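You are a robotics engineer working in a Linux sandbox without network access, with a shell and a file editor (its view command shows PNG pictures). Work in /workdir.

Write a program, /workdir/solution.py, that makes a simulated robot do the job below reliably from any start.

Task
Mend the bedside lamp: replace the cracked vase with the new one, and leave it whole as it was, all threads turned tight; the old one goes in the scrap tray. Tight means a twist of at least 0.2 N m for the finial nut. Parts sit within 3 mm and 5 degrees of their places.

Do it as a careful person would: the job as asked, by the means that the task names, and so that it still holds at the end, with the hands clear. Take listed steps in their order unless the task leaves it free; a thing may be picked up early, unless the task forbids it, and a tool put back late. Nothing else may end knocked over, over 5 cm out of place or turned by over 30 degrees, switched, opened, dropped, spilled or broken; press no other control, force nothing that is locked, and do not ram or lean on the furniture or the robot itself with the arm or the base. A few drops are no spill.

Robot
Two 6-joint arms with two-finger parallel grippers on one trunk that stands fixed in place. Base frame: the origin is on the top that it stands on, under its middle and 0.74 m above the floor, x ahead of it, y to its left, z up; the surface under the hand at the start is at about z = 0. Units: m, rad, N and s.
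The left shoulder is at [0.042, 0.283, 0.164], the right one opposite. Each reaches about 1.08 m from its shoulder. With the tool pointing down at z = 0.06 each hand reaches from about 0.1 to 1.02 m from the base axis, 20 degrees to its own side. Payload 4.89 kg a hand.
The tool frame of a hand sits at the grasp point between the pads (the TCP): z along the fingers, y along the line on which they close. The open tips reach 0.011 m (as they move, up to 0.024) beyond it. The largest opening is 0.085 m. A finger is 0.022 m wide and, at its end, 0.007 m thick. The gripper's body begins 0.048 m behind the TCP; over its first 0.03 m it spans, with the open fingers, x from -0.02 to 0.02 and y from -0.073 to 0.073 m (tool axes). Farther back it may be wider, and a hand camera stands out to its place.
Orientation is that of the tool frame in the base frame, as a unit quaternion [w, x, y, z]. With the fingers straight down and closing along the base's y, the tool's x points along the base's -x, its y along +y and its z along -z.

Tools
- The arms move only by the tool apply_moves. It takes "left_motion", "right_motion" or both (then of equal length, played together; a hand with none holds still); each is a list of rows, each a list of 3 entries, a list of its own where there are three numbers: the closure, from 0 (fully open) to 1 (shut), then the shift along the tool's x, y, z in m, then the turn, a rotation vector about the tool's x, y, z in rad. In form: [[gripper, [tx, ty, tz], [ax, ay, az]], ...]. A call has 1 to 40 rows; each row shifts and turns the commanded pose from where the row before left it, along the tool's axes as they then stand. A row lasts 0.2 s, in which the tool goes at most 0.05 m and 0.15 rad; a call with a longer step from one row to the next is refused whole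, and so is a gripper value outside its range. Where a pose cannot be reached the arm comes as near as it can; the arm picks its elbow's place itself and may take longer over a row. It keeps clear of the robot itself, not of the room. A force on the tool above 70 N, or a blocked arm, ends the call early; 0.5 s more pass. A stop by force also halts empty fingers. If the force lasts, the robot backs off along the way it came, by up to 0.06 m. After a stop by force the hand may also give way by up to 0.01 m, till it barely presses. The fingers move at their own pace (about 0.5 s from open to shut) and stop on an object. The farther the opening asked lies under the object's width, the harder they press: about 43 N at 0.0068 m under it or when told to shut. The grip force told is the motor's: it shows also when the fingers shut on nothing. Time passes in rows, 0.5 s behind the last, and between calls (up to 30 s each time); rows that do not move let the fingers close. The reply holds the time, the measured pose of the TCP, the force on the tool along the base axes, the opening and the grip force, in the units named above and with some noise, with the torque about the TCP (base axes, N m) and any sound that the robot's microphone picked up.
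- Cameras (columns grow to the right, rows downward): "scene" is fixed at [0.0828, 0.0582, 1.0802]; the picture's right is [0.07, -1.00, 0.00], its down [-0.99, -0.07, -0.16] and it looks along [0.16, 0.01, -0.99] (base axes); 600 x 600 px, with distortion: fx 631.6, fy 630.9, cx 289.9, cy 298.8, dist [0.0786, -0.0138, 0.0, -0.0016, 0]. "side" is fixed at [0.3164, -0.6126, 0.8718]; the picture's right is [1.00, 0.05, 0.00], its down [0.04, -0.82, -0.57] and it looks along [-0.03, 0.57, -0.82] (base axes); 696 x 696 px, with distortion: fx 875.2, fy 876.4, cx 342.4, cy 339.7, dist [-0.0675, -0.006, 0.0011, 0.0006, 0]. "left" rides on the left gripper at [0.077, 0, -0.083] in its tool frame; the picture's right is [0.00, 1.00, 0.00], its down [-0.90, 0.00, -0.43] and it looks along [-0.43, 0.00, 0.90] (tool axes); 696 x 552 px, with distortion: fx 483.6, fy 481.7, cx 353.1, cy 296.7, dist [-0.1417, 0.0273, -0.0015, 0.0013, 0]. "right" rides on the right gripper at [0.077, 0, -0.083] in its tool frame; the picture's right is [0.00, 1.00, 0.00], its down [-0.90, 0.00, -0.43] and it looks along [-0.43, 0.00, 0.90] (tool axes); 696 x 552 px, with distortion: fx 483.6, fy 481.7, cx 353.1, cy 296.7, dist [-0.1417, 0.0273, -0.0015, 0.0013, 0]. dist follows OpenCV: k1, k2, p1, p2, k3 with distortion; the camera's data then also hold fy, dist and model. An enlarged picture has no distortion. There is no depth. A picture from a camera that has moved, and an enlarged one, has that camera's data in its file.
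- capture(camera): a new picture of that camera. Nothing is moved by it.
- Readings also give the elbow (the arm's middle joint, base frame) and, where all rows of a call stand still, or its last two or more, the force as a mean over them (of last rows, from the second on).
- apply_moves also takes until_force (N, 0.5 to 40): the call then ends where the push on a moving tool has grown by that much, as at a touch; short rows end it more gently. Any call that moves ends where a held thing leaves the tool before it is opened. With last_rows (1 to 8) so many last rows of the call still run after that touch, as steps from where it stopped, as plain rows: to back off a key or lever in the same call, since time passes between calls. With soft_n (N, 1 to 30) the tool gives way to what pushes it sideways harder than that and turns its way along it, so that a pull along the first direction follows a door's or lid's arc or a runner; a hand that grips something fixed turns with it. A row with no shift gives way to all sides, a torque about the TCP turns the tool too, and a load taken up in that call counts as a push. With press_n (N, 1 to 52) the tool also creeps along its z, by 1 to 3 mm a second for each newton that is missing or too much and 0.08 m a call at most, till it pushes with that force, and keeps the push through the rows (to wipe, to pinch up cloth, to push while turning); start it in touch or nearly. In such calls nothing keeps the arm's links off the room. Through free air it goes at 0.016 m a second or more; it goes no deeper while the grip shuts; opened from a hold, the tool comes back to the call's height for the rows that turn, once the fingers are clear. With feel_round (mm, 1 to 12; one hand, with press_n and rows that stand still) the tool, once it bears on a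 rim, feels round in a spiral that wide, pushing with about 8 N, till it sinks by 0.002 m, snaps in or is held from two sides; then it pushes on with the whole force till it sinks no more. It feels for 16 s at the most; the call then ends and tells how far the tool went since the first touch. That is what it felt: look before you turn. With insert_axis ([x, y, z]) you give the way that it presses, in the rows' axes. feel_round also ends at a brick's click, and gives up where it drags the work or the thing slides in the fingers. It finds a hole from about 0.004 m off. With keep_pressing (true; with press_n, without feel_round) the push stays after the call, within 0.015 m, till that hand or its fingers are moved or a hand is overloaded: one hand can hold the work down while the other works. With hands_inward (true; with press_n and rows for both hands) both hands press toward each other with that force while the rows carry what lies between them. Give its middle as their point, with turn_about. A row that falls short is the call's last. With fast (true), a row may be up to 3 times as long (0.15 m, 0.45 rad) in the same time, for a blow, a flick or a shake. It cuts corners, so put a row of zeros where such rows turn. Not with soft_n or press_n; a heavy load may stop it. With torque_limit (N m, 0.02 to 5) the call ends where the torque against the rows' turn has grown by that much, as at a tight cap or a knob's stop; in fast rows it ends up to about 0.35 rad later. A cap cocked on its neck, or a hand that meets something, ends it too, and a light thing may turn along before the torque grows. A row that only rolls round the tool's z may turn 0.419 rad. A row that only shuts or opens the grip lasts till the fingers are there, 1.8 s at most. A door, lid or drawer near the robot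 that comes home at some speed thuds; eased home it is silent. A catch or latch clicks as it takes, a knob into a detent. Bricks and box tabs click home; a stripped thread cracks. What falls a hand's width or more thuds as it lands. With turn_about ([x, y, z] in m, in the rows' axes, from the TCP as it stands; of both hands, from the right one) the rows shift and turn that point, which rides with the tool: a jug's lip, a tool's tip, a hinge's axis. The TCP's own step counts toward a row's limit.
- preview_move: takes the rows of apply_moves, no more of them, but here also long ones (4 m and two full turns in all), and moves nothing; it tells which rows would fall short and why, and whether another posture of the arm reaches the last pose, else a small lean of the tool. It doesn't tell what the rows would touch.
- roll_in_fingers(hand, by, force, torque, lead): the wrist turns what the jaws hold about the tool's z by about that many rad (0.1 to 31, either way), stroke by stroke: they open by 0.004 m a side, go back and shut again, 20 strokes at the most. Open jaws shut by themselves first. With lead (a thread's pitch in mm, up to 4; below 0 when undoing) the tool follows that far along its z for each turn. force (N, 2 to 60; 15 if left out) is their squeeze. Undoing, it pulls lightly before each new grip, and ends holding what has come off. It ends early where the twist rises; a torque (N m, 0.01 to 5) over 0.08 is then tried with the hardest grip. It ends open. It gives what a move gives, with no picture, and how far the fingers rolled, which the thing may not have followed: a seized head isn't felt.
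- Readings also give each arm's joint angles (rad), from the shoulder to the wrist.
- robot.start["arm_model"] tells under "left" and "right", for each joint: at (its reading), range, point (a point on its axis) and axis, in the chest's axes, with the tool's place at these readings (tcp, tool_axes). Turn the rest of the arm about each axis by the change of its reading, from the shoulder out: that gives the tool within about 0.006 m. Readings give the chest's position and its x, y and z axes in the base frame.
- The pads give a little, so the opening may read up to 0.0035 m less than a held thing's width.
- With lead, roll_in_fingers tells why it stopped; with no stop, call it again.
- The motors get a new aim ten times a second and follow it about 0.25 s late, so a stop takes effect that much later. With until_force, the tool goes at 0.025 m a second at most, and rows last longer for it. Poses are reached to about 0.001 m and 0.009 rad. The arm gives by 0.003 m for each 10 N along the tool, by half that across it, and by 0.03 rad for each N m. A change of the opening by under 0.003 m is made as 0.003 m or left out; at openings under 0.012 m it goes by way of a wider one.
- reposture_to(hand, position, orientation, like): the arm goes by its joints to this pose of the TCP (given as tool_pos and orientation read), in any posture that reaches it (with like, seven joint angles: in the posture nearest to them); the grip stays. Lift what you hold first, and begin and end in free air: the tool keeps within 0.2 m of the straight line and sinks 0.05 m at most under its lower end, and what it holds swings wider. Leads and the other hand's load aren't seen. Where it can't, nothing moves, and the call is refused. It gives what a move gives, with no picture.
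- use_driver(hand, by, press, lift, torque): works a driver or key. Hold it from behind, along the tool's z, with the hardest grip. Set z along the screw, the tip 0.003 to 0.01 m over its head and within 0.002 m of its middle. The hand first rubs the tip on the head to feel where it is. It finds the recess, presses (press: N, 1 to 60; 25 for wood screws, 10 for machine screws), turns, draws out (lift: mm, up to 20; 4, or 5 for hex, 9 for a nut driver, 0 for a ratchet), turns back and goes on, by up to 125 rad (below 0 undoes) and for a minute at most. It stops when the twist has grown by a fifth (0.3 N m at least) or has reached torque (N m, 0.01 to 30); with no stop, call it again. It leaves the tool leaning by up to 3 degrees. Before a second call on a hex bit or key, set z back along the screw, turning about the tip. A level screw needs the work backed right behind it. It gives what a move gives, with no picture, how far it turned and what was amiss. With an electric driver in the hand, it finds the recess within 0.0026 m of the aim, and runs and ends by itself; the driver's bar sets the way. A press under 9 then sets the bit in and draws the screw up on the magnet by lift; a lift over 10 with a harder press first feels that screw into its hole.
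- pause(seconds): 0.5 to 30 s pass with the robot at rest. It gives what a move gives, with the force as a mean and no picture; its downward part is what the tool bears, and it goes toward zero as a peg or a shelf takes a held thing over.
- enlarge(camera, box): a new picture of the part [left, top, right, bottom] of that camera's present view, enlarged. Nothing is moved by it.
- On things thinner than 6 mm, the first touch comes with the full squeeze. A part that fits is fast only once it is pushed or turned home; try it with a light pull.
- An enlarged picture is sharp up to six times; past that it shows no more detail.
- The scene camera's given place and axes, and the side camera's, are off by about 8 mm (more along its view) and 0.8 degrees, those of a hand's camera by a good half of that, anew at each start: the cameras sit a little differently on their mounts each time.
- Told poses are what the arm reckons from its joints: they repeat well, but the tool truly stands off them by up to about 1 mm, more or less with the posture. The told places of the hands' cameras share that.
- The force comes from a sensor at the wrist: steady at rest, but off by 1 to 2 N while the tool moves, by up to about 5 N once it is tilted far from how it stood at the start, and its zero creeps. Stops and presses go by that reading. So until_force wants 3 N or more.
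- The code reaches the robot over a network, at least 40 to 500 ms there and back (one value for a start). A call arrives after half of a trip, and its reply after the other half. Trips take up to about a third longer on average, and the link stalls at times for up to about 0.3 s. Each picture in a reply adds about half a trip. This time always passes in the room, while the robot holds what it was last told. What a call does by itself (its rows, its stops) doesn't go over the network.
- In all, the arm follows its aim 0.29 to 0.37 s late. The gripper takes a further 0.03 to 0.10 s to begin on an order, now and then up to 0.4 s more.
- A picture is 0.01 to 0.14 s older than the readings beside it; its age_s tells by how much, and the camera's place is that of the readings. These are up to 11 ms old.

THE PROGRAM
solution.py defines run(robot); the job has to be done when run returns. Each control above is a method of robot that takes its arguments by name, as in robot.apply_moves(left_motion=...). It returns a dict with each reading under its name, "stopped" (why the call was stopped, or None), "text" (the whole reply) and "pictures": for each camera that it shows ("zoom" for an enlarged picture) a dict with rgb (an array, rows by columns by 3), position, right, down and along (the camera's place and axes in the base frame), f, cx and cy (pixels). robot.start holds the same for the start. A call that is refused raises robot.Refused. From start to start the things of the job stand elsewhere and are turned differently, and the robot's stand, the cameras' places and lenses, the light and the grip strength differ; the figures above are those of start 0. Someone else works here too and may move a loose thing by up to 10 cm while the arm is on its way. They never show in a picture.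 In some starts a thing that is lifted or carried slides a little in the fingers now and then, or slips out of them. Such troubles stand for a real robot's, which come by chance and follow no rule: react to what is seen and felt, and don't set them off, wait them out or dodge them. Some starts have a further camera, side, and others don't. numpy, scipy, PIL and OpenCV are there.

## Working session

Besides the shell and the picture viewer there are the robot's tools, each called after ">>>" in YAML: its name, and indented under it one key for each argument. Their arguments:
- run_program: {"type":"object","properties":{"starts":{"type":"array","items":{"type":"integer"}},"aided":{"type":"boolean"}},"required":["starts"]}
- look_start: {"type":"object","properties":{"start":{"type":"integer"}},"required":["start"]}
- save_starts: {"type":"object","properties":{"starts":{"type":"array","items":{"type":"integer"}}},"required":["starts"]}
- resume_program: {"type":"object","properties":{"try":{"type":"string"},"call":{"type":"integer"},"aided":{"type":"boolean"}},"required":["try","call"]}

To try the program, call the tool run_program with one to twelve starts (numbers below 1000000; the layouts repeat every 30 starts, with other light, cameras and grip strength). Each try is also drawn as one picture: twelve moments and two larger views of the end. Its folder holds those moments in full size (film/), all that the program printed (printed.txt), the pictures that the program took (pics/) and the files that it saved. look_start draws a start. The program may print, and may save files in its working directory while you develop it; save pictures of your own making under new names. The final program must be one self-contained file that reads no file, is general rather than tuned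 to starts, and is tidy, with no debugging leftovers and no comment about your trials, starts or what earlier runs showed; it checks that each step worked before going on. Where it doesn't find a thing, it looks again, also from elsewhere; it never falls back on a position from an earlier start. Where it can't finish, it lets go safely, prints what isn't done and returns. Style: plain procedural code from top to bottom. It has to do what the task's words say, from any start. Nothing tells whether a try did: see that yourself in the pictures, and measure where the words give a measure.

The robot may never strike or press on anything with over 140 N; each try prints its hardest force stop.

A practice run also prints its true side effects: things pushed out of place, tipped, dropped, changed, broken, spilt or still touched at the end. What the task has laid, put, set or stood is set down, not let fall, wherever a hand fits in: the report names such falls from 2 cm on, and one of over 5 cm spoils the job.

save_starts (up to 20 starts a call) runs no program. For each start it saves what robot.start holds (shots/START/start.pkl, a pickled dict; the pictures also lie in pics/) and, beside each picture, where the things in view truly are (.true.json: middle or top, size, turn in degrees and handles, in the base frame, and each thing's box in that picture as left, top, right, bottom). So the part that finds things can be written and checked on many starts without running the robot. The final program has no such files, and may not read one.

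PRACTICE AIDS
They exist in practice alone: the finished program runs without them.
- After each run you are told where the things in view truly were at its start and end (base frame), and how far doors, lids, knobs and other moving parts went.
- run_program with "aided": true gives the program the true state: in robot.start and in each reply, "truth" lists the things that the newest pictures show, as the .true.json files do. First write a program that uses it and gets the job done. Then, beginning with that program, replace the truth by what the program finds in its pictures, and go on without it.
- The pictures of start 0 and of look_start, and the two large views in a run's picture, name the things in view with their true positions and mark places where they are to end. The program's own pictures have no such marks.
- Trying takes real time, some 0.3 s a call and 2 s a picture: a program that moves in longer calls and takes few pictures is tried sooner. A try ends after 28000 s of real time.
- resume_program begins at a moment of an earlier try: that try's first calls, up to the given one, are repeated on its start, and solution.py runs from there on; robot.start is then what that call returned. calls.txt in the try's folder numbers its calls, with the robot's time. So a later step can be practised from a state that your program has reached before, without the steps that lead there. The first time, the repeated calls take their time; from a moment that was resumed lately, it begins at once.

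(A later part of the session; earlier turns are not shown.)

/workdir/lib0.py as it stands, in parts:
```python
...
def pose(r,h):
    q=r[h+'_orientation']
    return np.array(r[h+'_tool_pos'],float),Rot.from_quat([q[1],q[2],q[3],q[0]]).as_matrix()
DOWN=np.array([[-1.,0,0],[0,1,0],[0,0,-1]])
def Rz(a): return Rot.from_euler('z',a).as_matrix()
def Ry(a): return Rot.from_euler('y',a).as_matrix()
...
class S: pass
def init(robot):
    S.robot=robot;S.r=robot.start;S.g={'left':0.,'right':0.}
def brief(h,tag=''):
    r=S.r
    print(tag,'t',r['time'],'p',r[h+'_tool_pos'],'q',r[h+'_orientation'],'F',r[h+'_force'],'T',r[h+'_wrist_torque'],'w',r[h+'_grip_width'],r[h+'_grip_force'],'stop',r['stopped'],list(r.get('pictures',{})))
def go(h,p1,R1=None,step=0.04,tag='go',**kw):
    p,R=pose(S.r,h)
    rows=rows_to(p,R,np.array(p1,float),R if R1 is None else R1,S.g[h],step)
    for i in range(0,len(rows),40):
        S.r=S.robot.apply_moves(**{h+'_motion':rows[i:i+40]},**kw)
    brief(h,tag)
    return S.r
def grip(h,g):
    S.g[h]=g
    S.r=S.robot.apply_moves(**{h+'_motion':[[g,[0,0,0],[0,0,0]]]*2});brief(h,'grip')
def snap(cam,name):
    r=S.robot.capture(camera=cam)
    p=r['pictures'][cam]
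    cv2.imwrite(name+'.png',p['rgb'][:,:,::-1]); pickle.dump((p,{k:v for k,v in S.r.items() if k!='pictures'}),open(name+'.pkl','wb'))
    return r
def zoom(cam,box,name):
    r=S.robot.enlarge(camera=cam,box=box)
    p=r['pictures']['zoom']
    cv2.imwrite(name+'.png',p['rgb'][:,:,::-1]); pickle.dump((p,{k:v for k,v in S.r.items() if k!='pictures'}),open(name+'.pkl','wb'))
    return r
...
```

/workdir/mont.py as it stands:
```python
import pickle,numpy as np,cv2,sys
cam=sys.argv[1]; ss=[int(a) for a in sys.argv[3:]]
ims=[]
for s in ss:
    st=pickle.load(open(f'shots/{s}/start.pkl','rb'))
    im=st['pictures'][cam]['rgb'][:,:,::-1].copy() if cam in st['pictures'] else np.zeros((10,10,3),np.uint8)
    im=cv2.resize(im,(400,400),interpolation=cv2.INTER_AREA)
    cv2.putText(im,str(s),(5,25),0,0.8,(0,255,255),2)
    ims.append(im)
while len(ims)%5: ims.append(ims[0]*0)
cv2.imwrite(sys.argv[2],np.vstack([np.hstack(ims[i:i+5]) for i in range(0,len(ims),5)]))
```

>>> run_program:
  starts: [0]
  aided: true

```text
start 0: the program ran to its end; ended at 207 s after 11 calls; force stops 0; side effects: old finial is still touched; picture: runs/004_start0/film.png
truly, at the start (base frame, m): new vase middle [0.213, 0.116, 0.043], turned 1.0 degrees; brass vase cap middle [0.325, 0.05, 0.116], turned -90.0 degrees; opal diffuser middle [0.325, 0.05, 0.158], turned -90.0 degrees; pleated bedside shade middle [0.325, 0.05, 0.161], turned -90.0 degrees; finial nut middle [0.325, 0.05, 0.224], turned -90.0 degrees; cracked vase middle [0.325, 0.05, 0.067], turned -90.0 degrees; old scrap top [0.353, -0.22, 0.004], turned -113.0 degrees; leaflet middle [0.611, 0.026, 0.133], turned -92.0 degrees; weighted lamp foot middle [0.325, 0.05, 0.109], turned -90.0 degrees
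truly, at the end (base frame, m): new vase middle [0.213, 0.116, 0.043], turned 1.0 degrees; brass vase cap middle [0.325, 0.05, 0.116], turned -90.0 degrees; opal diffuser middle [0.325, 0.05, 0.158], turned -90.0 degrees; pleated bedside shade middle [0.325, 0.05, 0.161], turned -90.0 degrees; finial nut middle [0.325, 0.05, 0.238], turned 109.0 degrees; cracked vase middle [0.325, 0.05, 0.067], turned -90.0 degrees; old scrap top [0.353, -0.22, 0.004], turned -113.0 degrees; weighted lamp foot middle [0.325, 0.05, 0.109], turned -90.0 degrees; leaflet middle [0.611, 0.026, 0.133], turned -92.0 degrees; scrap tray middle [0.353, -0.22, 0.015], turned -113.0 degrees

right_mean force: [0.03, -0.24, 0.19]
right_wrist_torque: [0.02, -0.04, 0.0]
right_grip_width: 0.0407
right_grip_force: 0.0
right_joint angles: [0.799, 0.106, 0.0, 1.744, 1.85, 1.559, -2.688]
right_elbow: [0.0869, -0.3831, 0.5871]
chest position: [0.0001, -0.0001, 0.1638]
chest axes: [[1.0, 0.0, 0.0], [0.0, 1.0, 0.0], [0.0, 0.0, 1.0]]
fingers rolled: -16.057
strokes: 6
    pleated bedside shade [0.325, 0.05, 0.161] -90.0 0
    finial nut [0.325, 0.05, 0.228] 110.0 0
    weighted lamp foot [0.325, 0.05, 0.109] -90.0 0
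time: 144.2
left_tool_pos: [0.3996, 0.4498, 0.4493]
left_orientation: [0.001, -0.002, 1.0, 0.001]
left_force: [0.1, 0.2, 0.0]
left_mean force: [0.06, 0.28, -0.07]
left_wrist_torque: [-0.02, 0.01, 0.01]
left_grip_width: 0.0851
left_grip_force: 0.1
left_joint angles: [-0.49, -0.377, 0.0, 1.604, 1.229, 1.573, -0.489]
left_elbow: [-0.0749, 0.3401, 0.5588]
right_tool_pos: [0.3251, 0.05, 0.2396]
right_orientation: [-0.001, 0.985, 0.173, -0.004]
right_force: [0.1, -0.3, -0.2]
right_mean force: [0.23, -0.16, -0.06]
right_wrist_torque: [0.05, -0.02, -0.03]
right_grip_width: 0.0407
right_grip_force: 0.1
right_joint angles: [0.803, 0.108, 0.0, 1.733, 1.836, 1.564, -2.688]
right_elbow: [0.0871, -0.3822, 0.5871]
chest position: [0.0001, -0.0001, 0.1638]
chest axes: [[1.0, 0.0, 0.0], [0.0, 1.0, 0.0], [0.0, 0.0, 1.0]]
fingers rolled: -12.566
strokes: 5
    pleated bedside shade [0.325, 0.05, 0.161] -90.0 0
    finial nut [0.325, 0.05, 0.231] 109.0 0
    weighted lamp foot [0.325, 0.05, 0.109] -90.0 0
time: 206.7
left_tool_pos: [0.3996, 0.4498, 0.4493]
left_orientation: [0.001, -0.002, 1.0, 0.001]
left_force: [0.0, 0.3, 0.1]
left_wrist_torque: [-0.03, -0.01, 0.01]
left_grip_width: 0.0851
left_grip_force: 0.0
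left_joint angles: [-0.49, -0.377, 0.0, 1.604, 1.229, 1.573, -0.489]
left_elbow: [-0.074, 0.3401, 0.559]
right_tool_pos: [0.3256, 0.05, 0.2461]
right_orientation: [0.002, 0.985, 0.17, 0.002]
right_force: [0.5, 0.1, -0.4]
right_wrist_torque: [-0.01, 0.06, -0.02]
right_grip_width: 0.0268
right_grip_force: 43.2
right_joint angles: [0.808, 0.103, 0.0, 1.723, 1.826, 1.576, -2.676]
right_elbow: [0.0849, -0.3839, 0.5871]
chest position: [0.0001, -0.0001, 0.1638]
chest axes: [[1.0, 0.0, 0.0], [0.0, 1.0, 0.0], [0.0, 0.0, 1.0]]
fingers rolled: -12.566
strokes: 5
stopped: it has come off its thread and is still held
    pleated bedside shade [0.325, 0.05, 0.161] -90.0 0
    finial nut [0.325, 0.05, 0.238] 109.0 0
    weighted lamp foot [0.325, 0.05, 0.109] -90.0 0
```

```bash
cd /workdir/runs/004_start0; cat calls.txt; head -30 printed.txt; ls -la --time-style=full-iso . | head -30
```

```text
1 2.0 s apply_moves
2 4.1 s apply_moves
3 5.7 s apply_moves
4 6.9 s apply_moves
5 7.1 s capture
6 77.9 s roll_in_fingers
7 78.0 s capture
8 144.2 s roll_in_fingers
9 144.3 s capture
10 206.7 s roll_in_fingers
11 206.8 s capture
go t 2.0 p [0.3994, 0.4498, 0.4493] q [0.001, -0.002, 1.0, -0.001] F [0.1, 0.1, 0.1] T [-0.01, 0.01, 0.02] w 0.0851 0.2 stop None []
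go t 4.1 p [0.3249, 0.0502, 0.2999] q [0.001, 0.0, 1.0, -0.001] F [-0.1, 0.4, 0.4] T [-0.04, -0.02, -0.01] w 0.0851 0.1 stop None []
grip t 5.7 p [0.3249, 0.0501, 0.2999] q [0.0, 0.0, 1.0, 0.0] F [0.1, -0.2, 0.5] T [0.04, -0.01, -0.01] w 0.0473 0.1 stop None []
go t 6.9 p [0.3253, 0.0502, 0.2324] q [0.0, 0.0, 1.0, 0.0] F [0.3, -0.2, 0.5] T [0.04, 0.0, 0.01] w 0.0473 0.0 stop None []
time: 77.9
left_tool_pos: [0.3996, 0.4498, 0.4493]
left_orientation: [0.001, -0.002, 1.0, 0.001]
left_force: [0.1, 0.2, 0.1]
left_mean force: [0.21, 0.19, 0.14]
left_wrist_torque: [-0.03, 0.01, 0.01]
left_grip_width: 0.0851
left_grip_force: 0.2
left_joint angles: [-0.49, -0.377, 0.0, 1.604, 1.229, 1.573, -0.489]
left_elbow: [-0.0742, 0.3399, 0.5592]
right_tool_pos: [0.3253, 0.05, 0.2361]
right_orientation: [-0.005, 0.985, 0.172, -0.004]
right_force: [-0.2, -0.1, 0.2]
right_mean force: [0.03, -0.24, 0.19]
right_wrist_torque: [0.02, -0.04, 0.0]
right_grip_width: 0.0407
right_grip_force: 0.0
right_joint angles: [0.799, 0.106, 0.0, 1.744, 1.85, 1.559, -2.688]
right_elbow: [0.0869, -0.3831, 0.5871]
chest position: [0.0001, -0.0001, 0.1638]
chest axes: [[1.0, 0.0, 0.0], [0.0, 1.0, 0.0], [0.0, 0.0, 1.0]]
fingers rolled: -16.057
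strokes: 6
    pleated bedside shade [0.325, 0.05, 0.161] -90.0 0
    finial nut [0.325, 0.05, 0.228] 110.0 0
    weighted lamp foot [0.325, 0.05, 0.109] -90.0 0
total 7280
drwxr-xr-x 4 agent agent    4096 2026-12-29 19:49:47.457757049 +0000 .
drwxr-xr-x 4 agent agent    4096 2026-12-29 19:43:34.757741329 +0000 ..
-rw-r--r-- 1 agent agent 1156321 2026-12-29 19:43:41.819333521 +0000 a1.pkl
-rw-r--r-- 1 agent agent  507204 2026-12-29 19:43:41.813741626 +0000 a1.png
-rw-r--r-- 1 agent agent 1156446 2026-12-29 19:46:01.714536622 +0000 a2_0.pkl
-rw-r--r-- 1 agent agent  480500 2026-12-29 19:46:01.709747527 +0000 a2_0.png
-rw-r--r-- 1 agent agent 1156452 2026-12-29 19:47:52.087434527 +0000 a2_1.pkl
-rw-r--r-- 1 agent agent  481273 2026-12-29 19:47:52.085752182 +0000 a2_1.png
-rw-r--r-- 1 agent agent 1156373 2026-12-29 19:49:30.213817772 +0000 a2_2.pkl
-rw-r--r-- 1 agent agent  470922 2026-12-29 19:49:30.209756321 +0000 a2_2.png
-rw-r--r-- 1 agent agent     228 1970-01-01 00:00:00.000000000 +0000 calls.txt
drwxr-xr-x 2 agent agent    4096 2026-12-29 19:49:47.445757048 +0000 film
-rw-r--r-- 1 agent agent  840908 1970-01-01 00:00:00.000000000 +0000 film.png
drwxr-xr-x 2 agent agent    4096 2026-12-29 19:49:30.173399904 +0000 pics
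-rw-r--r-- 1 agent agent    3490 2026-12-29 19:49:30.213817772 +0000 printed.txt
-rw-r--r-- 1 agent agent    2669 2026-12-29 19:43:34.770398400 +0000 solution.py
```

View /workdir/runs/004_start0/film.png

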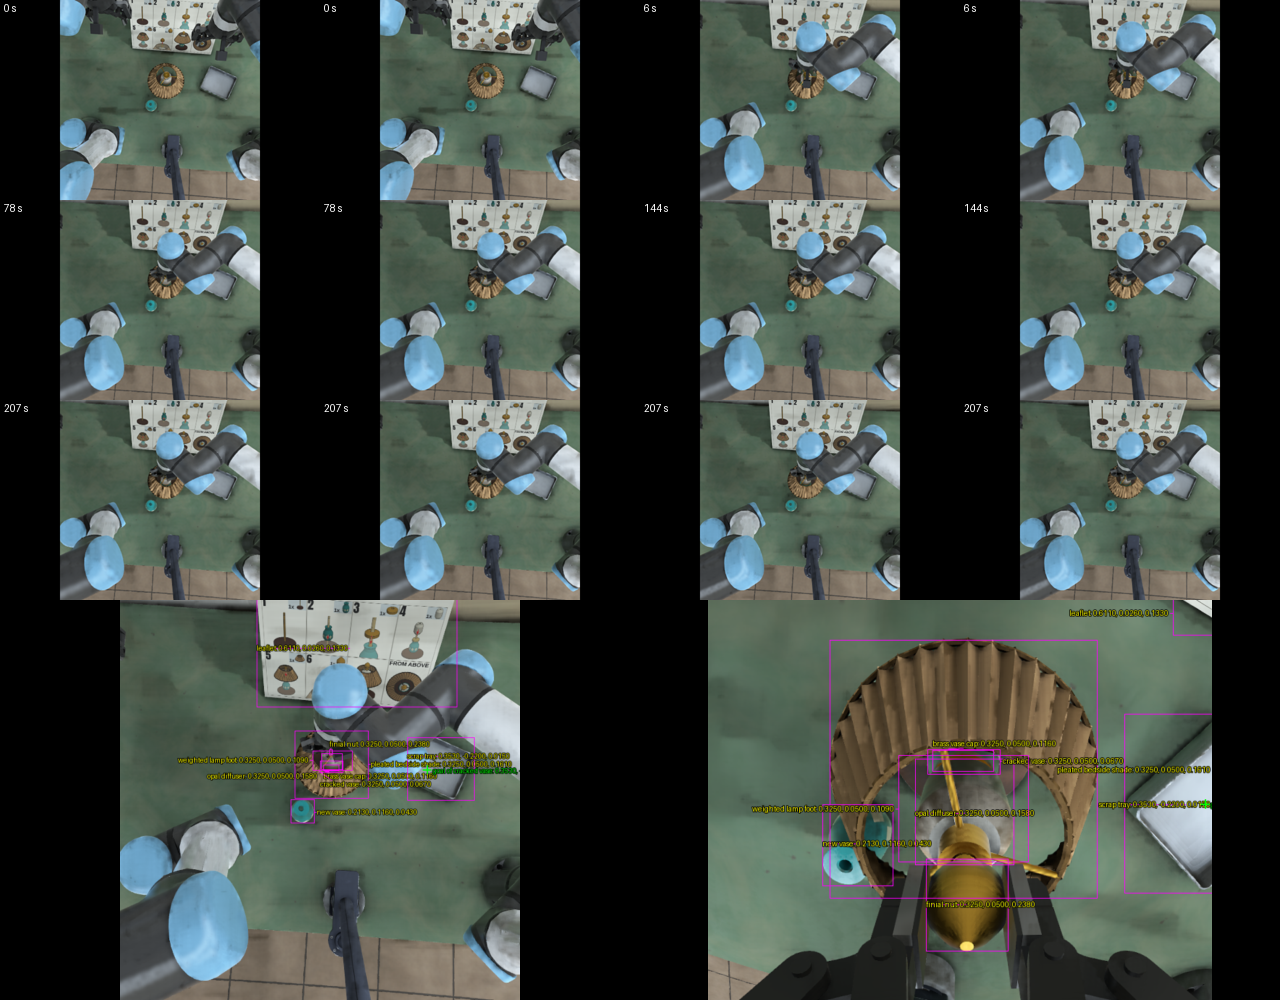

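```bash
cd /workdir; cat >> lib0.py <<'E'
def show(*names):
    t=S.r['truth']
    for x in t:
        if x['name'] in names: print('   ',x['name'],x['centre'],x['yaw'],x['tilt'])
def rows(h,rr,tag='rows',**kw):
    S.r=S.robot.apply_moves(**{h+'_motion':rr},**kw); S.g[h]=rr[-1][0]; brief(h,tag); return S.r
def G(w): return float(np.clip(1-w/0.085,0,1))
Z=[0,0,0]
def tool(az,tilt): return Rz(az)@Ry(-tilt)@DOWN
E
cat lib0.py > solution.py; cat >> solution.py <<'E'
import time
def run(robot):
    init(robot)
    h='right'
    L=np.array([0.325,0.05,0])
    go('left',[0.4,0.45,0.45],DOWN)
    go(h,L+[0,0,0.30],DOWN)
    print(S.r['text'])
    j=S.r[h+'_joint angles'][6]
    n=int(np.ceil((2.85-j)/0.41))
    rows(h,[[0.5,Z,[0,0,(2.85-j)/n]]]*n)
    print(S.r[h+'_joint angles'])
    go(h,L+[0,0,0.232])
    t0=time.time()
    for k in range(10):
        grip(h,1.0)
        a=5.7/14
        rows(h,[[1.0,[0,0,-0.0015*a/2/np.pi],[0,0,-a]]]*14,'turn'); show('finial nut','weighted lamp foot')
        f0=S.r[h+'_force'][2]
        rows(h,[[1.0,[0,0,-0.002],Z]],'pull'); show('finial nut')
        if S.r[h+'_force'][2]-f0>-2: break
        rows(h,[[1.0,[0,0,0.002],Z],[0.56,Z,Z]]+[[0.56,Z,[0,0,a]]]*14,'back')
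    print('real',time.time()-t0)
    snap(h,'a1')
    go(h,L+[0,0,0.28])
    go(h,L+[0,0,0.28],tool(1.0,0))
    snap(h,'a2')
    go(h,[0.3,-0.4,0.28],tool(1.0,0))
    go(h,[0.3,-0.4,0.035])
    go(h,[0.3,-0.4,0.015],until_force=4);show('finial nut')
    grip(h,0.3);show('finial nut')
    go(h,[0.3,-0.4,0.06]);snap(h,'a3')
    go(h,[0.3,-0.4,0.28])
    go(h,L+[0,0,0.26],tool(0,0));snap(h,'a4');zoom(h,[250,220,450,420],'a5')
    go(h,L+[0,0,0.27],tool(np.pi/2,0.6));snap(h,'a6');zoom(h,[200,350,500,550],'a7')
E
```

```text
(no output)
```

>>> run_program:
  starts: [0]
  aided: true

```text
start 0: the program ran to its end; ended at 101 s after 48 calls; force stops 0; side effects: none; picture: runs/005_start0/film.png
truly, at the start (base frame, m): new vase middle [0.213, 0.116, 0.043], turned 1.0 degrees; brass vase cap middle [0.325, 0.05, 0.116], turned -90.0 degrees; opal diffuser middle [0.325, 0.05, 0.158], turned -90.0 degrees; pleated bedside shade middle [0.325, 0.05, 0.161], turned -90.0 degrees; finial nut middle [0.325, 0.05, 0.224], turned -90.0 degrees; cracked vase middle [0.325, 0.05, 0.067], turned -90.0 degrees; old scrap top [0.353, -0.22, 0.004], turned -113.0 degrees; leaflet middle [0.611, 0.026, 0.133], turned -92.0 degrees; weighted lamp foot middle [0.325, 0.05, 0.109], turned -90.0 degrees
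truly, at the end (base frame, m): new vase middle [0.213, 0.116, 0.043], turned 1.0 degrees; brass vase cap middle [0.325, 0.05, 0.116], turned -90.0 degrees; opal diffuser middle [0.325, 0.05, 0.158], turned -90.0 degrees; pleated bedside shade middle [0.325, 0.05, 0.161], turned -90.0 degrees; finial nut middle [0.294, -0.4, 0.015], turned -108.0 degrees; cracked vase middle [0.325, 0.05, 0.067], turned -90.0 degrees; old scrap top [0.353, -0.22, 0.004], turned -113.0 degrees; weighted lamp foot middle [0.325, 0.05, 0.109], turned -90.0 degrees; leaflet middle [0.611, 0.026, 0.133], turned -92.0 degrees; scrap tray middle [0.353, -0.22, 0.015], turned -113.0 degrees
 F [0.4, -0.4, 0.4] T [0.06, 0.04, -0.03] w 0.0268 43.1 stop None []
    finial nut [0.325, 0.05, 0.232] 69.0 0
    weighted lamp foot [0.325, 0.05, 0.109] -90.0 0
pull t 65.2 p [0.3253, 0.0501, 0.2406] q [-0.001, 0.967, 0.255, 0.0] F [0.7, 0.2, -5.5] T [0.05, 0.01, -0.02] w 0.0268 42.2 stop None []
    finial nut [0.325, 0.05, 0.232] 69.0 0
back t 69.5 p [0.325, 0.0501, 0.2406] q [0.001, 0.852, 0.524, 0.0] F [0.4, 0.0, 0.1] T [0.0, 0.06, -0.02] w 0.0381 0.0 stop None []
grip t 70.9 p [0.3252, 0.05, 0.2408] q [0.001, 0.852, 0.524, 0.0] F [1.1, -0.4, 0.6] T [0.0, 0.03, -0.01] w 0.0268 42.9 stop None []
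turn t 74.5 p [0.3251, 0.0499, 0.2414] q [0.001, 0.967, 0.256, 0.0] F [0.3, 0.3, -0.9] T [-0.01, 0.03, -0.01] w 0.0268 42.5 stop None []
    finial nut [0.325, 0.05, 0.233] 36.0 0
    weighted lamp foot [0.325, 0.05, 0.109] -90.0 0
pull t 75.6 p [0.3251, 0.0499, 0.2436] q [0.001, 0.967, 0.256, 0.0] F [0.3, 0.0, -0.9] T [0.01, 0.05, -0.03] w 0.0268 42.9 stop None []
    finial nut [0.325, 0.05, 0.235] 36.0 0
real 135.6439549922943
go t 76.8 p [0.3242, 0.05, 0.2798] q [0.001, 0.967, 0.256, 0.0] F [-0.3, -0.4, -1.0] T [0.04, -0.04, -0.01] w 0.0268 42.3 stop None []
go t 81.9 p [0.3245, 0.0499, 0.2802] q [0.002, -0.48, 0.877, 0.0] F [0.1, -0.4, -0.5] T [0.07, 0.01, -0.01] w 0.0268 42.7 stop None []
go t 85.3 p [0.2981, -0.4004, 0.2795] q [-0.001, -0.48, 0.877, 0.002] F [0.1, -0.3, -0.7] T [0.06, 0.02, -0.02] w 0.0268 42.8 stop None []
go t 87.6 p [0.3004, -0.4, 0.0357] q [-0.002, -0.48, 0.877, 0.002] F [-0.1, -0.3, -0.7] T [0.06, -0.03, 0.0] w 0.0268 42.6 stop None []
go t 88.6 p [0.3006, -0.4004, 0.0357] q [-0.001, -0.48, 0.877, 0.002] F [0.1, -0.6, -0.4] T [0.1, -0.02, 0.0] w 0.0268 42.9 stop None []
    finial nut [0.3, -0.4, 0.027] -116.0 0
grip t 90.0 p [0.3006, -0.4004, 0.0357] q [-0.001, -0.476, 0.879, 0.002] F [0.2, -0.2, 0.6] T [0.04, 0.01, 0.01] w 0.0601 0.0 stop None []
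    finial nut [0.294, -0.4, 0.015] -108.0 0
go t 91.1 p [0.2999, -0.4005, 0.0597] q [-0.001, -0.476, 0.879, 0.002] F [0.0, -0.2, 0.0] T [0.03, -0.02, -0.03] w 0.0601 0.1 stop None []
go t 93.4 p [0.2999, -0.3989, 0.28] q [-0.001, -0.476, 0.879, 0.002] F [0.3, -0.2, 0.3] T [0.03, 0.01, -0.02] w 0.0601 0.1 stop None []
go t 96.6 p [0.3229, 0.0502, 0.2585] q [-0.001, -0.003, 1.0, -0.002] F [0.6, -0.2, 0.2] T [0.04, 0.06, 0.01] w 0.0601 0.1 stop None []
go t 100.5 p [0.3257, 0.0497, 0.2706] q [0.21, -0.674, 0.676, 0.209] F [-0.3, -0.1, 0.1] T [0.01, -0.07, -0.01] w 0.0601 0.1 stop None []
```

```bash
cd /workdir; python3 mont.py side v/a.png $(seq 0 14)
```

```text
(no output)
```

View /workdir/v/a.png

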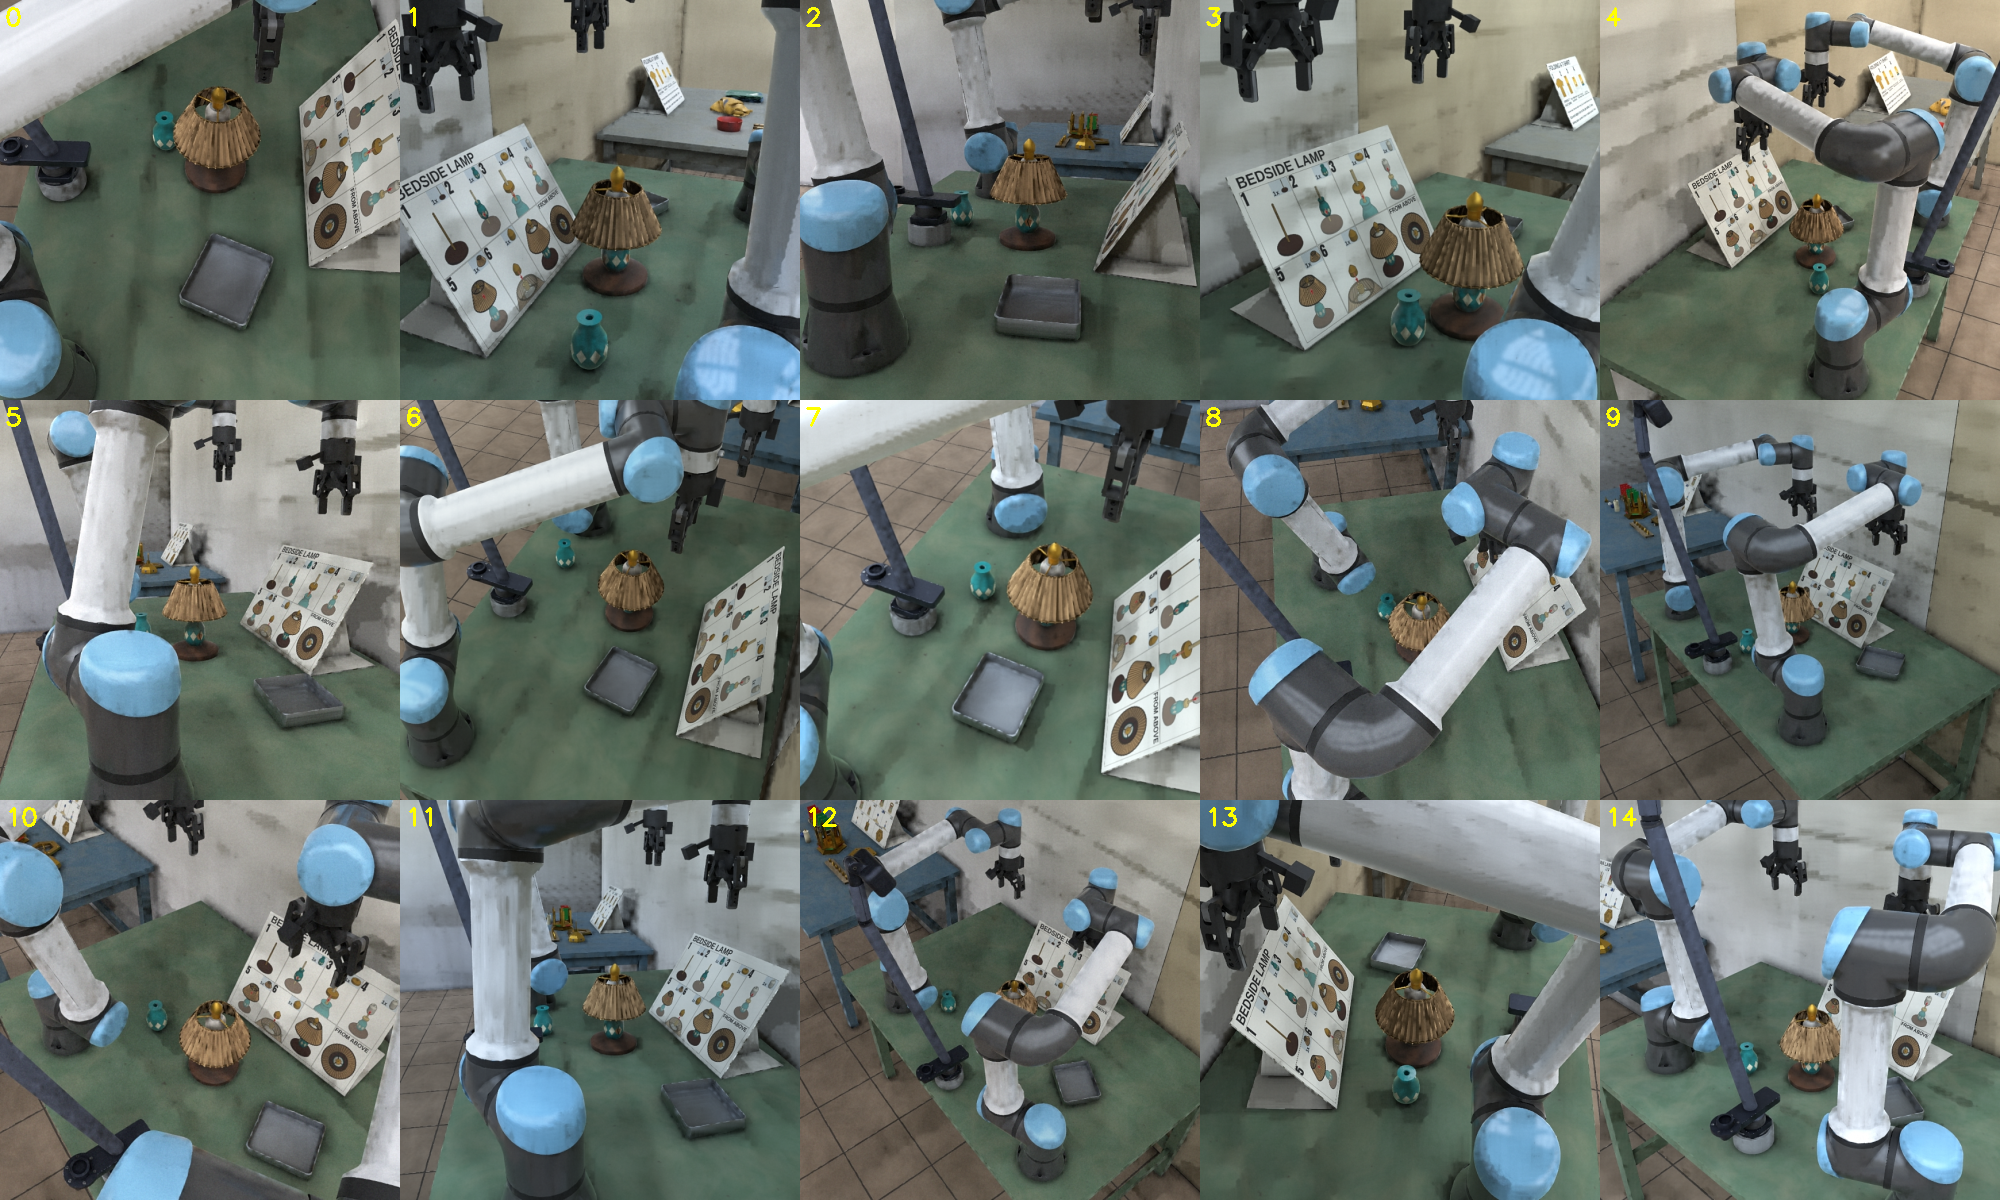

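```bash
cd /workdir; cat > m.py <<'E'
import cv2,numpy as np,sys
d=sys.argv[1];ns=sys.argv[2:]
c=2 if len(ns)<=4 else 3
ims=[]
for n in ns:
    im=cv2.imread(f'{d}/{n}.png'); s=min(640/im.shape[1],508/im.shape[0]); im=cv2.resize(im,None,fx=s,fy=s,interpolation=cv2.INTER_AREA)
    o=np.zeros((508,640,3),np.uint8); o[:im.shape[0],:im.shape[1]]=im[:508,:640]
    cv2.putText(o,n.split('/')[-1],(5,20),0,0.6,(0,255,255),2); ims.append(o)
while len(ims)%c: ims.append(ims[0]*0)
cv2.imwrite('/workdir/v/a.png',np.vstack([np.hstack(ims[i:i+c]) for i in range(0,len(ims),c)]))
E
python3 m.py runs/005_start0 a2 a3 a4 a5 a6 a7; sed -n 3,50p runs/005_start0/printed.txt | cut -c1-170; tail -22 runs/005_start0/calls.txt
```

```text
time: 4.1
left_tool_pos: [0.3996, 0.4498, 0.4499]
left_orientation: [0.001, -0.002, 1.0, 0.001]
left_force: [0.0, 0.0, 0.1]
left_wrist_torque: [0.0, -0.01, 0.01]
left_grip_width: 0.0851
left_grip_force: 0.1
left_joint angles: [-0.49, -0.375, 0.0, 1.602, 1.229, 1.573, -0.487]
left_elbow: [-0.0741, 0.3401, 0.5589]
right_tool_pos: [0.3243, 0.0505, 0.2997]
right_orientation: [0.001, 0.0, 1.0, -0.001]
right_force: [0.1, 0.1, 0.5]
right_wrist_torque: [0.0, -0.01, -0.02]
right_grip_width: 0.0851
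right_grip_force: 0.1
right_joint angles: [0.808, 0.079, 0.0, 1.609, 1.688, 1.573, 0.81]
right_elbow: [0.0778, -0.391, 0.5881]
right joints allow a turn about the tool's z of: [2.094, -3.84]
chest position: [0.0001, -0.0001, 0.1638]
chest axes: [[1.0, 0.0, 0.0], [0.0, 1.0, 0.0], [0.0, 0.0, 1.0]]
rows t 5.9 p [0.3252, 0.0504, 0.2998] q [0.0, 0.852, 0.523, 0.0] F [-0.3, 0.0, 0.5] T [0.01, -0.08, -0.03] w 0.0425 0.0 stop None []
[0.806, 0.08, 0.0, 1.607, 1.688, 1.571, 2.847]
go t 7.1 p [0.3245, 0.0498, 0.2319] q [0.0, 0.852, 0.523, -0.001] F [0.1, 0.0, 0.5] T [0.05, -0.02, -0.02] w 0.0425 0.2 stop None []
grip t 8.6 p [0.3248, 0.0498, 0.2319] q [0.0, 0.852, 0.523, 0.0] F [1.3, 0.2, 1.2] T [0.12, 0.06, 0.0] w 0.0264 42.4 stop None []
turn t 12.2 p [0.325, 0.0499, 0.2334] q [0.0, 0.967, 0.256, -0.001] F [0.5, -0.6, 0.6] T [0.04, -0.01, -0.04] w 0.0264 42.6 stop None []
    finial nut [0.325, 0.05, 0.225] -124.0 0
    weighted lamp foot [0.325, 0.05, 0.109] -90.0 0
pull t 13.2 p [0.325, 0.0499, 0.2334] q [0.0, 0.966, 0.257, -0.001] F [0.6, 0.3, -5.3] T [0.05, -0.02, -0.01] w 0.0264 42.6 stop None []
    finial nut [0.325, 0.05, 0.225] -124.0 0
back t 17.4 p [0.3251, 0.0498, 0.2337] q [0.0, 0.852, 0.523, 0.0] F [-0.1, -0.4, 0.1] T [0.05, -0.03, -0.02] w 0.0372 0.1 stop None []
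grip t 18.9 p [0.3252, 0.0498, 0.2338] q [0.0, 0.853, 0.523, 0.0] F [0.4, 0.1, 0.9] T [-0.02, 0.01, -0.01] w 0.0268 42.8 stop None []
turn t 22.5 p [0.3247, 0.0499, 0.235] q [0.0, 0.967, 0.256, 0.0] F [0.1, -0.3, 0.5] T [-0.02, 0.02, -0.05] w 0.0268 43.0 stop None []
    finial nut [0.325, 0.05, 0.227] -157.0 0
    weighted lamp foot [0.325, 0.05, 0.109] -90.0 0
pull t 23.6 p [0.3247, 0.0499, 0.2351] q [0.0, 0.966, 0.257, 0.0] F [0.8, 0.4, -5.6] T [0.03, 0.03, -0.03] w 0.0268 42.6 stop None []
    finial nut [0.325, 0.05, 0.227] -157.0 0
back t 27.8 p [0.3248, 0.0498, 0.2347] q [0.001, 0.853, 0.523, 0.0] F [0.5, -0.3, 0.2] T [0.05, 0.08, -0.01] w 0.0376 0.1 stop None []
grip t 29.2 p [0.3248, 0.0499, 0.2348] q [0.001, 0.853, 0.522, 0.0] F [0.0, 0.6, 0.9] T [-0.02, 0.02, -0.01] w 0.0268 42.9 stop None []
turn t 32.8 p [0.3248, 0.0499, 0.2362] q [0.001, 0.967, 0.254, 0.0] F [0.2, -0.8, 0.6] T [0.05, -0.01, -0.04] w 0.0268 42.5 stop None []
    finial nut [0.325, 0.05, 0.228] 170.0 0
    weighted lamp foot [0.325, 0.05, 0.109] -90.0 0
pull t 33.9 p [0.3248, 0.0498, 0.2362] q [0.001, 0.967, 0.254, 0.0] F [0.3, 0.0, -5.3] T [0.06, -0.08, -0.02] w 0.0268 42.5 stop None []
    finial nut [0.325, 0.05, 0.228] 170.0 0
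back t 38.1 p [0.325, 0.0499, 0.2363] q [0.001, 0.853, 0.522, 0.001] F [0.2, 0.0, 0.2] T [0.02, 0.04, -0.03] w 0.0376 0.1 stop None []
grip t 39.5 p [0.325, 0.0499, 0.2364] q [0.001, 0.853, 0.522, 0.0] F [-0.1, 0.0, 0.2] T [0.08, 0.03, -0.04] w 0.026 43.0 stop None []
turn t 43.2 p [0.3253, 0.0501, 0.2378] q [0.001, 0.967, 0.256, 0.0] F [0.3, 0.0, 0.3] T [0.03, 0.04, -0.06] w 0.026 43.0 stop None []
    finial nut [0.325, 0.05, 0.229] 136.0 0
    weighted lamp foot [0.325, 0.05, 0.109] -90.0 0
27 65.2 s apply_moves
28 69.5 s apply_moves
29 70.9 s apply_moves
30 74.5 s apply_moves
31 75.6 s apply_moves
32 75.7 s capture
33 76.8 s apply_moves
34 81.9 s apply_moves
35 82.0 s capture
36 85.3 s apply_moves
37 87.6 s apply_moves
38 88.6 s apply_moves
39 90.0 s apply_moves
40 91.1 s apply_moves
41 91.2 s capture
42 93.4 s apply_moves
43 96.6 s apply_moves
44 96.7 s capture
45 97.0 s enlarge
46 100.5 s apply_moves
47 100.7 s capture
48 100.9 s enlarge
```

View /workdir/v/a.png

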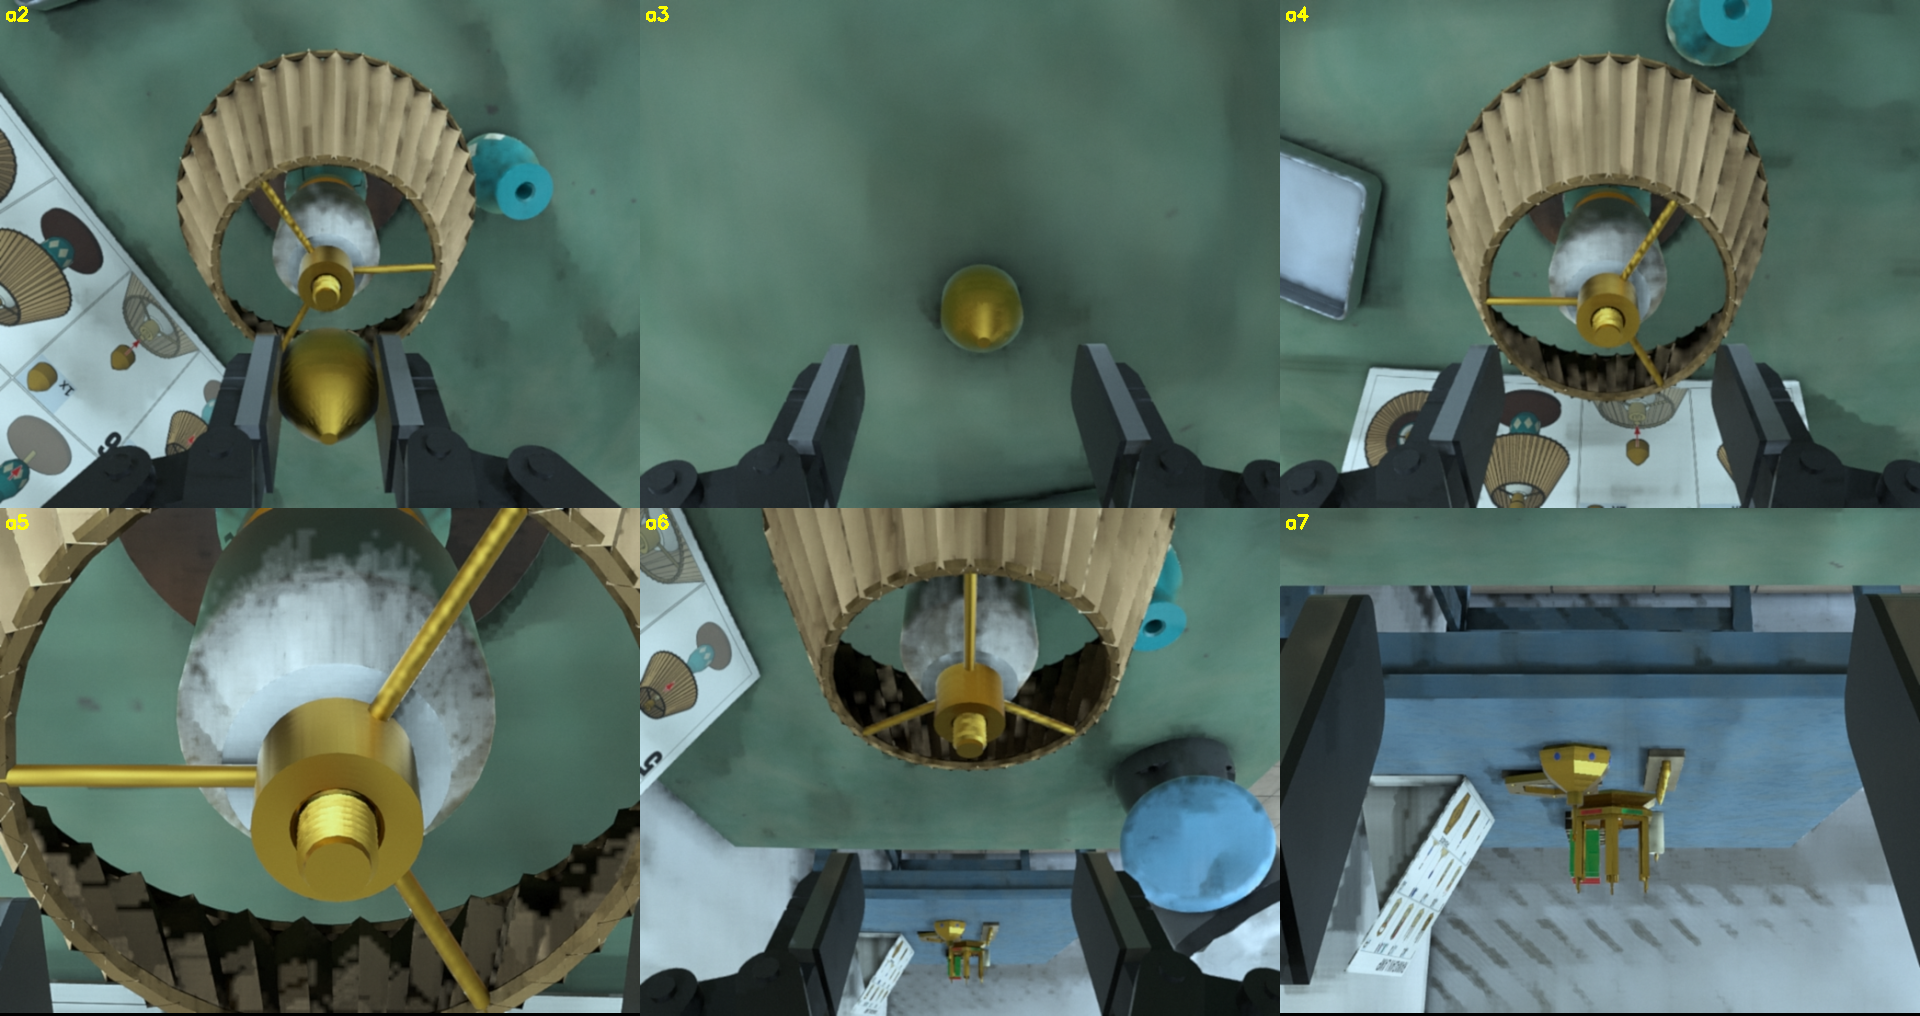

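```bash
cd /workdir; cat lib0.py > solution.py; cat >> solution.py <<'E'
def goto(h,p,R=None,**k):
    go(h,p,R,**k)
    pm,Rm=pose(S.r,h)
    if np.linalg.norm(pm-p)>0.0006: go(h,p,R,tag='  fix')
def extra():
    print('    TEXT:',[l for l in S.r['text'].split('\n') if not l.startswith(('left_','right_','chest','time'))])
def lower(h,d,f=4):
    p,R=pose(S.r,h); n=int(np.ceil(d/0.004))
    rows(h,[[S.g[h],(R.T@[0,0,-d/n]).tolist(),Z]]*n,'lower',until_force=f); extra()
def run(robot):
    init(robot)
    h='right'; S.g[h]=1.0
    L=np.array([0.325,0.05,0])
    go(h,[0.3,-0.4,0.015],until_force=4);extra();show('finial nut')
    if pose(S.r,h)[0][2]>0.03: lower(h,0.02);show('finial nut')
    grip(h,0.3);show('finial nut')
    go(h,[0.3,-0.4,0.06])
    go(h,[0.3,-0.39,0.04],tool(np.pi/2,0.6));snap(h,'fin1');zoom(h,[250,230,450,430],'fin2')
    go(h,[0.3,-0.4,0.28])
    goto(h,L+[0,0,0.26],tool(np.pi/2,0));grip(h,G(0.034))
    goto(h,L+[0,0,0.232],tool(np.pi/2,0));snap(h,'sh0')
    lower(h,0.02); show('pleated bedside shade')
    p,R=pose(S.r,h); go(h,p+[0,0,0.002])
    grip(h,1.0);snap(h,'sh1')
    go(h,p+[0,0,0.012]);show('pleated bedside shade')
    go(h,p+[0,0,0.04]);snap(h,'sh2')
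    go(h,p+[0,0,0.13]);snap(h,'sh3');show('pleated bedside shade')
    P=np.array([0.5,-0.42,0])
    go(h,P+[0,0,p[2]+0.13]);show('pleated bedside shade')
    goto(h,P+[0,0,p[2]-0.113+0.012]);lower(h,0.02);show('pleated bedside shade')
    grip(h,G(0.034));show('pleated bedside shade')
    go(h,P+[0,0,0.15]);grip(h,0);snap(h,'sh4')
    go(h,P+[0,0,0.28])
    goto(h,L+[0,0,0.26],tool(np.pi/2,0));snap(h,'di0')
    R=tool(1.1,0.62); ap=R[:,2]
    goto(h,L+[0,0,0.16]-0.09*ap,R);snap(h,'di1')
    goto(h,L+[0,0,0.16],R);snap(h,'di2')
    grip(h,1.0);snap(h,'di3')
    go(h,L+[0,0,0.18],step=0.01);show('opal diffuser')
    go(h,L+[0,0,0.275],step=0.02);show('opal diffuser');snap(h,'di4')
    P=np.array([0.2,-0.15,0])
    go(h,P+[0,0,0.275]);goto(h,P+[0,0,0.047]);lower(h,0.02);show('opal diffuser')
    grip(h,0);show('opal diffuser');snap(h,'di5')
    go(h,P+[0,0,0.15]);snap(h,'di6')
    goto(h,L+[0,0,0.13]-0.06*ap,R);snap(h,'ca0')
    c=L+[0,0,0.1175]-0.022*ap+np.array([np.cos(1.1),np.sin(1.1),0])*0.006
    goto(h,c,R);snap(h,'ca1')
    grip(h,1.0);snap(h,'ca2')
    go(h,c+[0,0,0.02],step=0.01);show('brass vase cap','cracked vase')
    go(h,c+[0,0,0.125],step=0.02);show('brass vase cap');snap(h,'ca3')
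    P=np.array([0.22,-0.05,0])-L
    go(h,c+P+[0,0,0.125]);goto(h,c+P+[0,0,-0.109+0.02]);snap('side','ca4s');lower(h,0.03);show('brass vase cap');snap('side','ca5s')
    grip(h,0);show('brass vase cap');snap(h,'ca5')
    go(h,c+P);snap(h,'ca6')
E
```

```text
(no output)
```

>>> resume_program:
  try: "runs/005_start0"
  call: 37
  aided: true

```text
start 0: the program ran to its end; ended at 170 s after 72 calls; force stops 0; side effects: none; picture: runs/006_start0/film.png
truly, at the start (base frame, m): new vase middle [0.213, 0.116, 0.043], turned 1.0 degrees; brass vase cap middle [0.325, 0.05, 0.116], turned -90.0 degrees; opal diffuser middle [0.325, 0.05, 0.158], turned -90.0 degrees; pleated bedside shade middle [0.325, 0.05, 0.161], turned -90.0 degrees; finial nut middle [0.325, 0.05, 0.224], turned -90.0 degrees; cracked vase middle [0.325, 0.05, 0.067], turned -90.0 degrees; old scrap top [0.353, -0.22, 0.004], turned -113.0 degrees; leaflet middle [0.611, 0.026, 0.133], turned -92.0 degrees; weighted lamp foot middle [0.325, 0.05, 0.109], turned -90.0 degrees
truly, at the end (base frame, m): new vase middle [0.213, 0.116, 0.043], turned 1.0 degrees; brass vase cap middle [0.221, -0.051, 0.007], turned -77.0 degrees; opal diffuser middle [0.145, -0.217, 0.023], turned 136.0 degrees; pleated bedside shade middle [0.501, -0.42, 0.048], turned -90.0 degrees; finial nut middle [0.309, -0.404, 0.015], turned -113.0 degrees; cracked vase middle [0.325, 0.05, 0.067], turned -90.0 degrees; old scrap top [0.353, -0.22, 0.004], turned -113.0 degrees; weighted lamp foot middle [0.325, 0.05, 0.109], turned -90.0 degrees; scrap tray middle [0.353, -0.22, 0.015], turned -113.0 degrees; leaflet middle [0.611, 0.026, 0.133], turned -92.0 degrees
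ol's z of: [0.0, -2.094]"]
    opal diffuser [0.201, -0.15, 0.163] -89.0 0
grip t 148.7 p [0.2005, -0.1504, 0.1664] q [0.261, -0.496, 0.813, 0.16] F [0.5, -0.9, 0.2] T [0.08, 0.05, 0.08] w 0.0847 0.0 stop None []
    opal diffuser [0.145, -0.218, 0.023] 136.0 90
go t 149.9 p [0.2005, -0.1504, 0.1664] q [0.261, -0.496, 0.813, 0.16] F [0.2, -0.8, 0.3] T [0.06, 0.03, 0.05] w 0.0847 0.0 stop None []
go t 152.4 p [0.3084, 0.0196, 0.1775] q [0.26, -0.497, 0.812, 0.16] F [0.0, -0.9, 0.4] T [0.06, 0.0, 0.03] w 0.0847 0.1 stop None []
  fix t 153.5 p [0.3091, 0.0187, 0.1794] q [0.259, -0.497, 0.812, 0.16] F [0.1, -1.0, 0.5] T [0.08, 0.02, 0.06] w 0.0847 0.0 stop None []
go t 154.9 p [0.322, 0.0445, 0.1356] q [0.259, -0.497, 0.813, 0.159] F [0.0, -0.6, 0.8] T [0.02, 0.01, 0.04] w 0.0847 0.0 stop None []
grip t 156.8 p [0.3221, 0.0442, 0.1358] q [0.261, -0.499, 0.811, 0.16] F [-0.1, -0.6, 3.2] T [0.06, -0.06, 0.02] w 0.0411 42.7 stop None []
go t 158.3 p [0.3216, 0.0438, 0.1546] q [0.258, -0.499, 0.811, 0.16] F [-1.2, -2.3, -1.0] T [0.04, 0.09, 0.05] w 0.0407 39.9 stop None []
    brass vase cap [0.325, 0.051, 0.135] -86.0 1
    cracked vase [0.325, 0.05, 0.067] -90.0 0
go t 160.3 p [0.3218, 0.0437, 0.2611] q [0.26, -0.499, 0.811, 0.16] F [0.2, -0.9, -0.6] T [0.11, 0.01, 0.03] w 0.0405 39.4 stop None []
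    brass vase cap [0.326, 0.051, 0.241] -85.0 1
go t 162.2 p [0.2169, -0.0552, 0.2598] q [0.26, -0.5, 0.811, 0.158] F [0.0, -0.1, -0.6] T [0.05, -0.01, 0.02] w 0.0405 39.7 stop None []
go t 164.0 p [0.2169, -0.0564, 0.0916] q [0.26, -0.5, 0.811, 0.158] F [0.4, -0.5, 0.0] T [0.02, 0.06, 0.07] w 0.0405 39.2 stop None []
  fix t 165.0 p [0.217, -0.0563, 0.0917] q [0.26, -0.5, 0.811, 0.158] F [0.1, -0.8, -0.2] T [0.08, 0.02, 0.06] w 0.0405 39.0 stop None []
lower t 166.3 p [0.217, -0.0564, 0.0917] q [0.26, -0.5, 0.811, 0.158] F [0.1, -0.9, 0.1] T [0.06, 0.04, 0.06] w 0.0405 38.9 stop None []
    TEXT: ["right hand out of reach, approached as far as the arm can: row 1 (row 1: the arm would meet the robot's body; short by 0.004 m and 0.0 rad)", "right joints allow a turn about the tool's z of: [0.0, -2.618]"]
    brass vase cap [0.221, -0.05, 0.072] -85.0 0
grip t 168.2 p [0.217, -0.0564, 0.0916] q [0.26, -0.5, 0.811, 0.158] F [0.6, -0.7, 0.2] T [0.06, 0.07, 0.09] w 0.0851 0.0 stop None []
    brass vase cap [0.221, -0.051, 0.007] -77.0 0
go t 169.7 p [0.2171, -0.0564, 0.1352] q [0.26, -0.5, 0.811, 0.158] F [0.2, -1.1, -0.4] T [0.14, -0.01, 0.05] w 0.0851 0.1 stop None []
```

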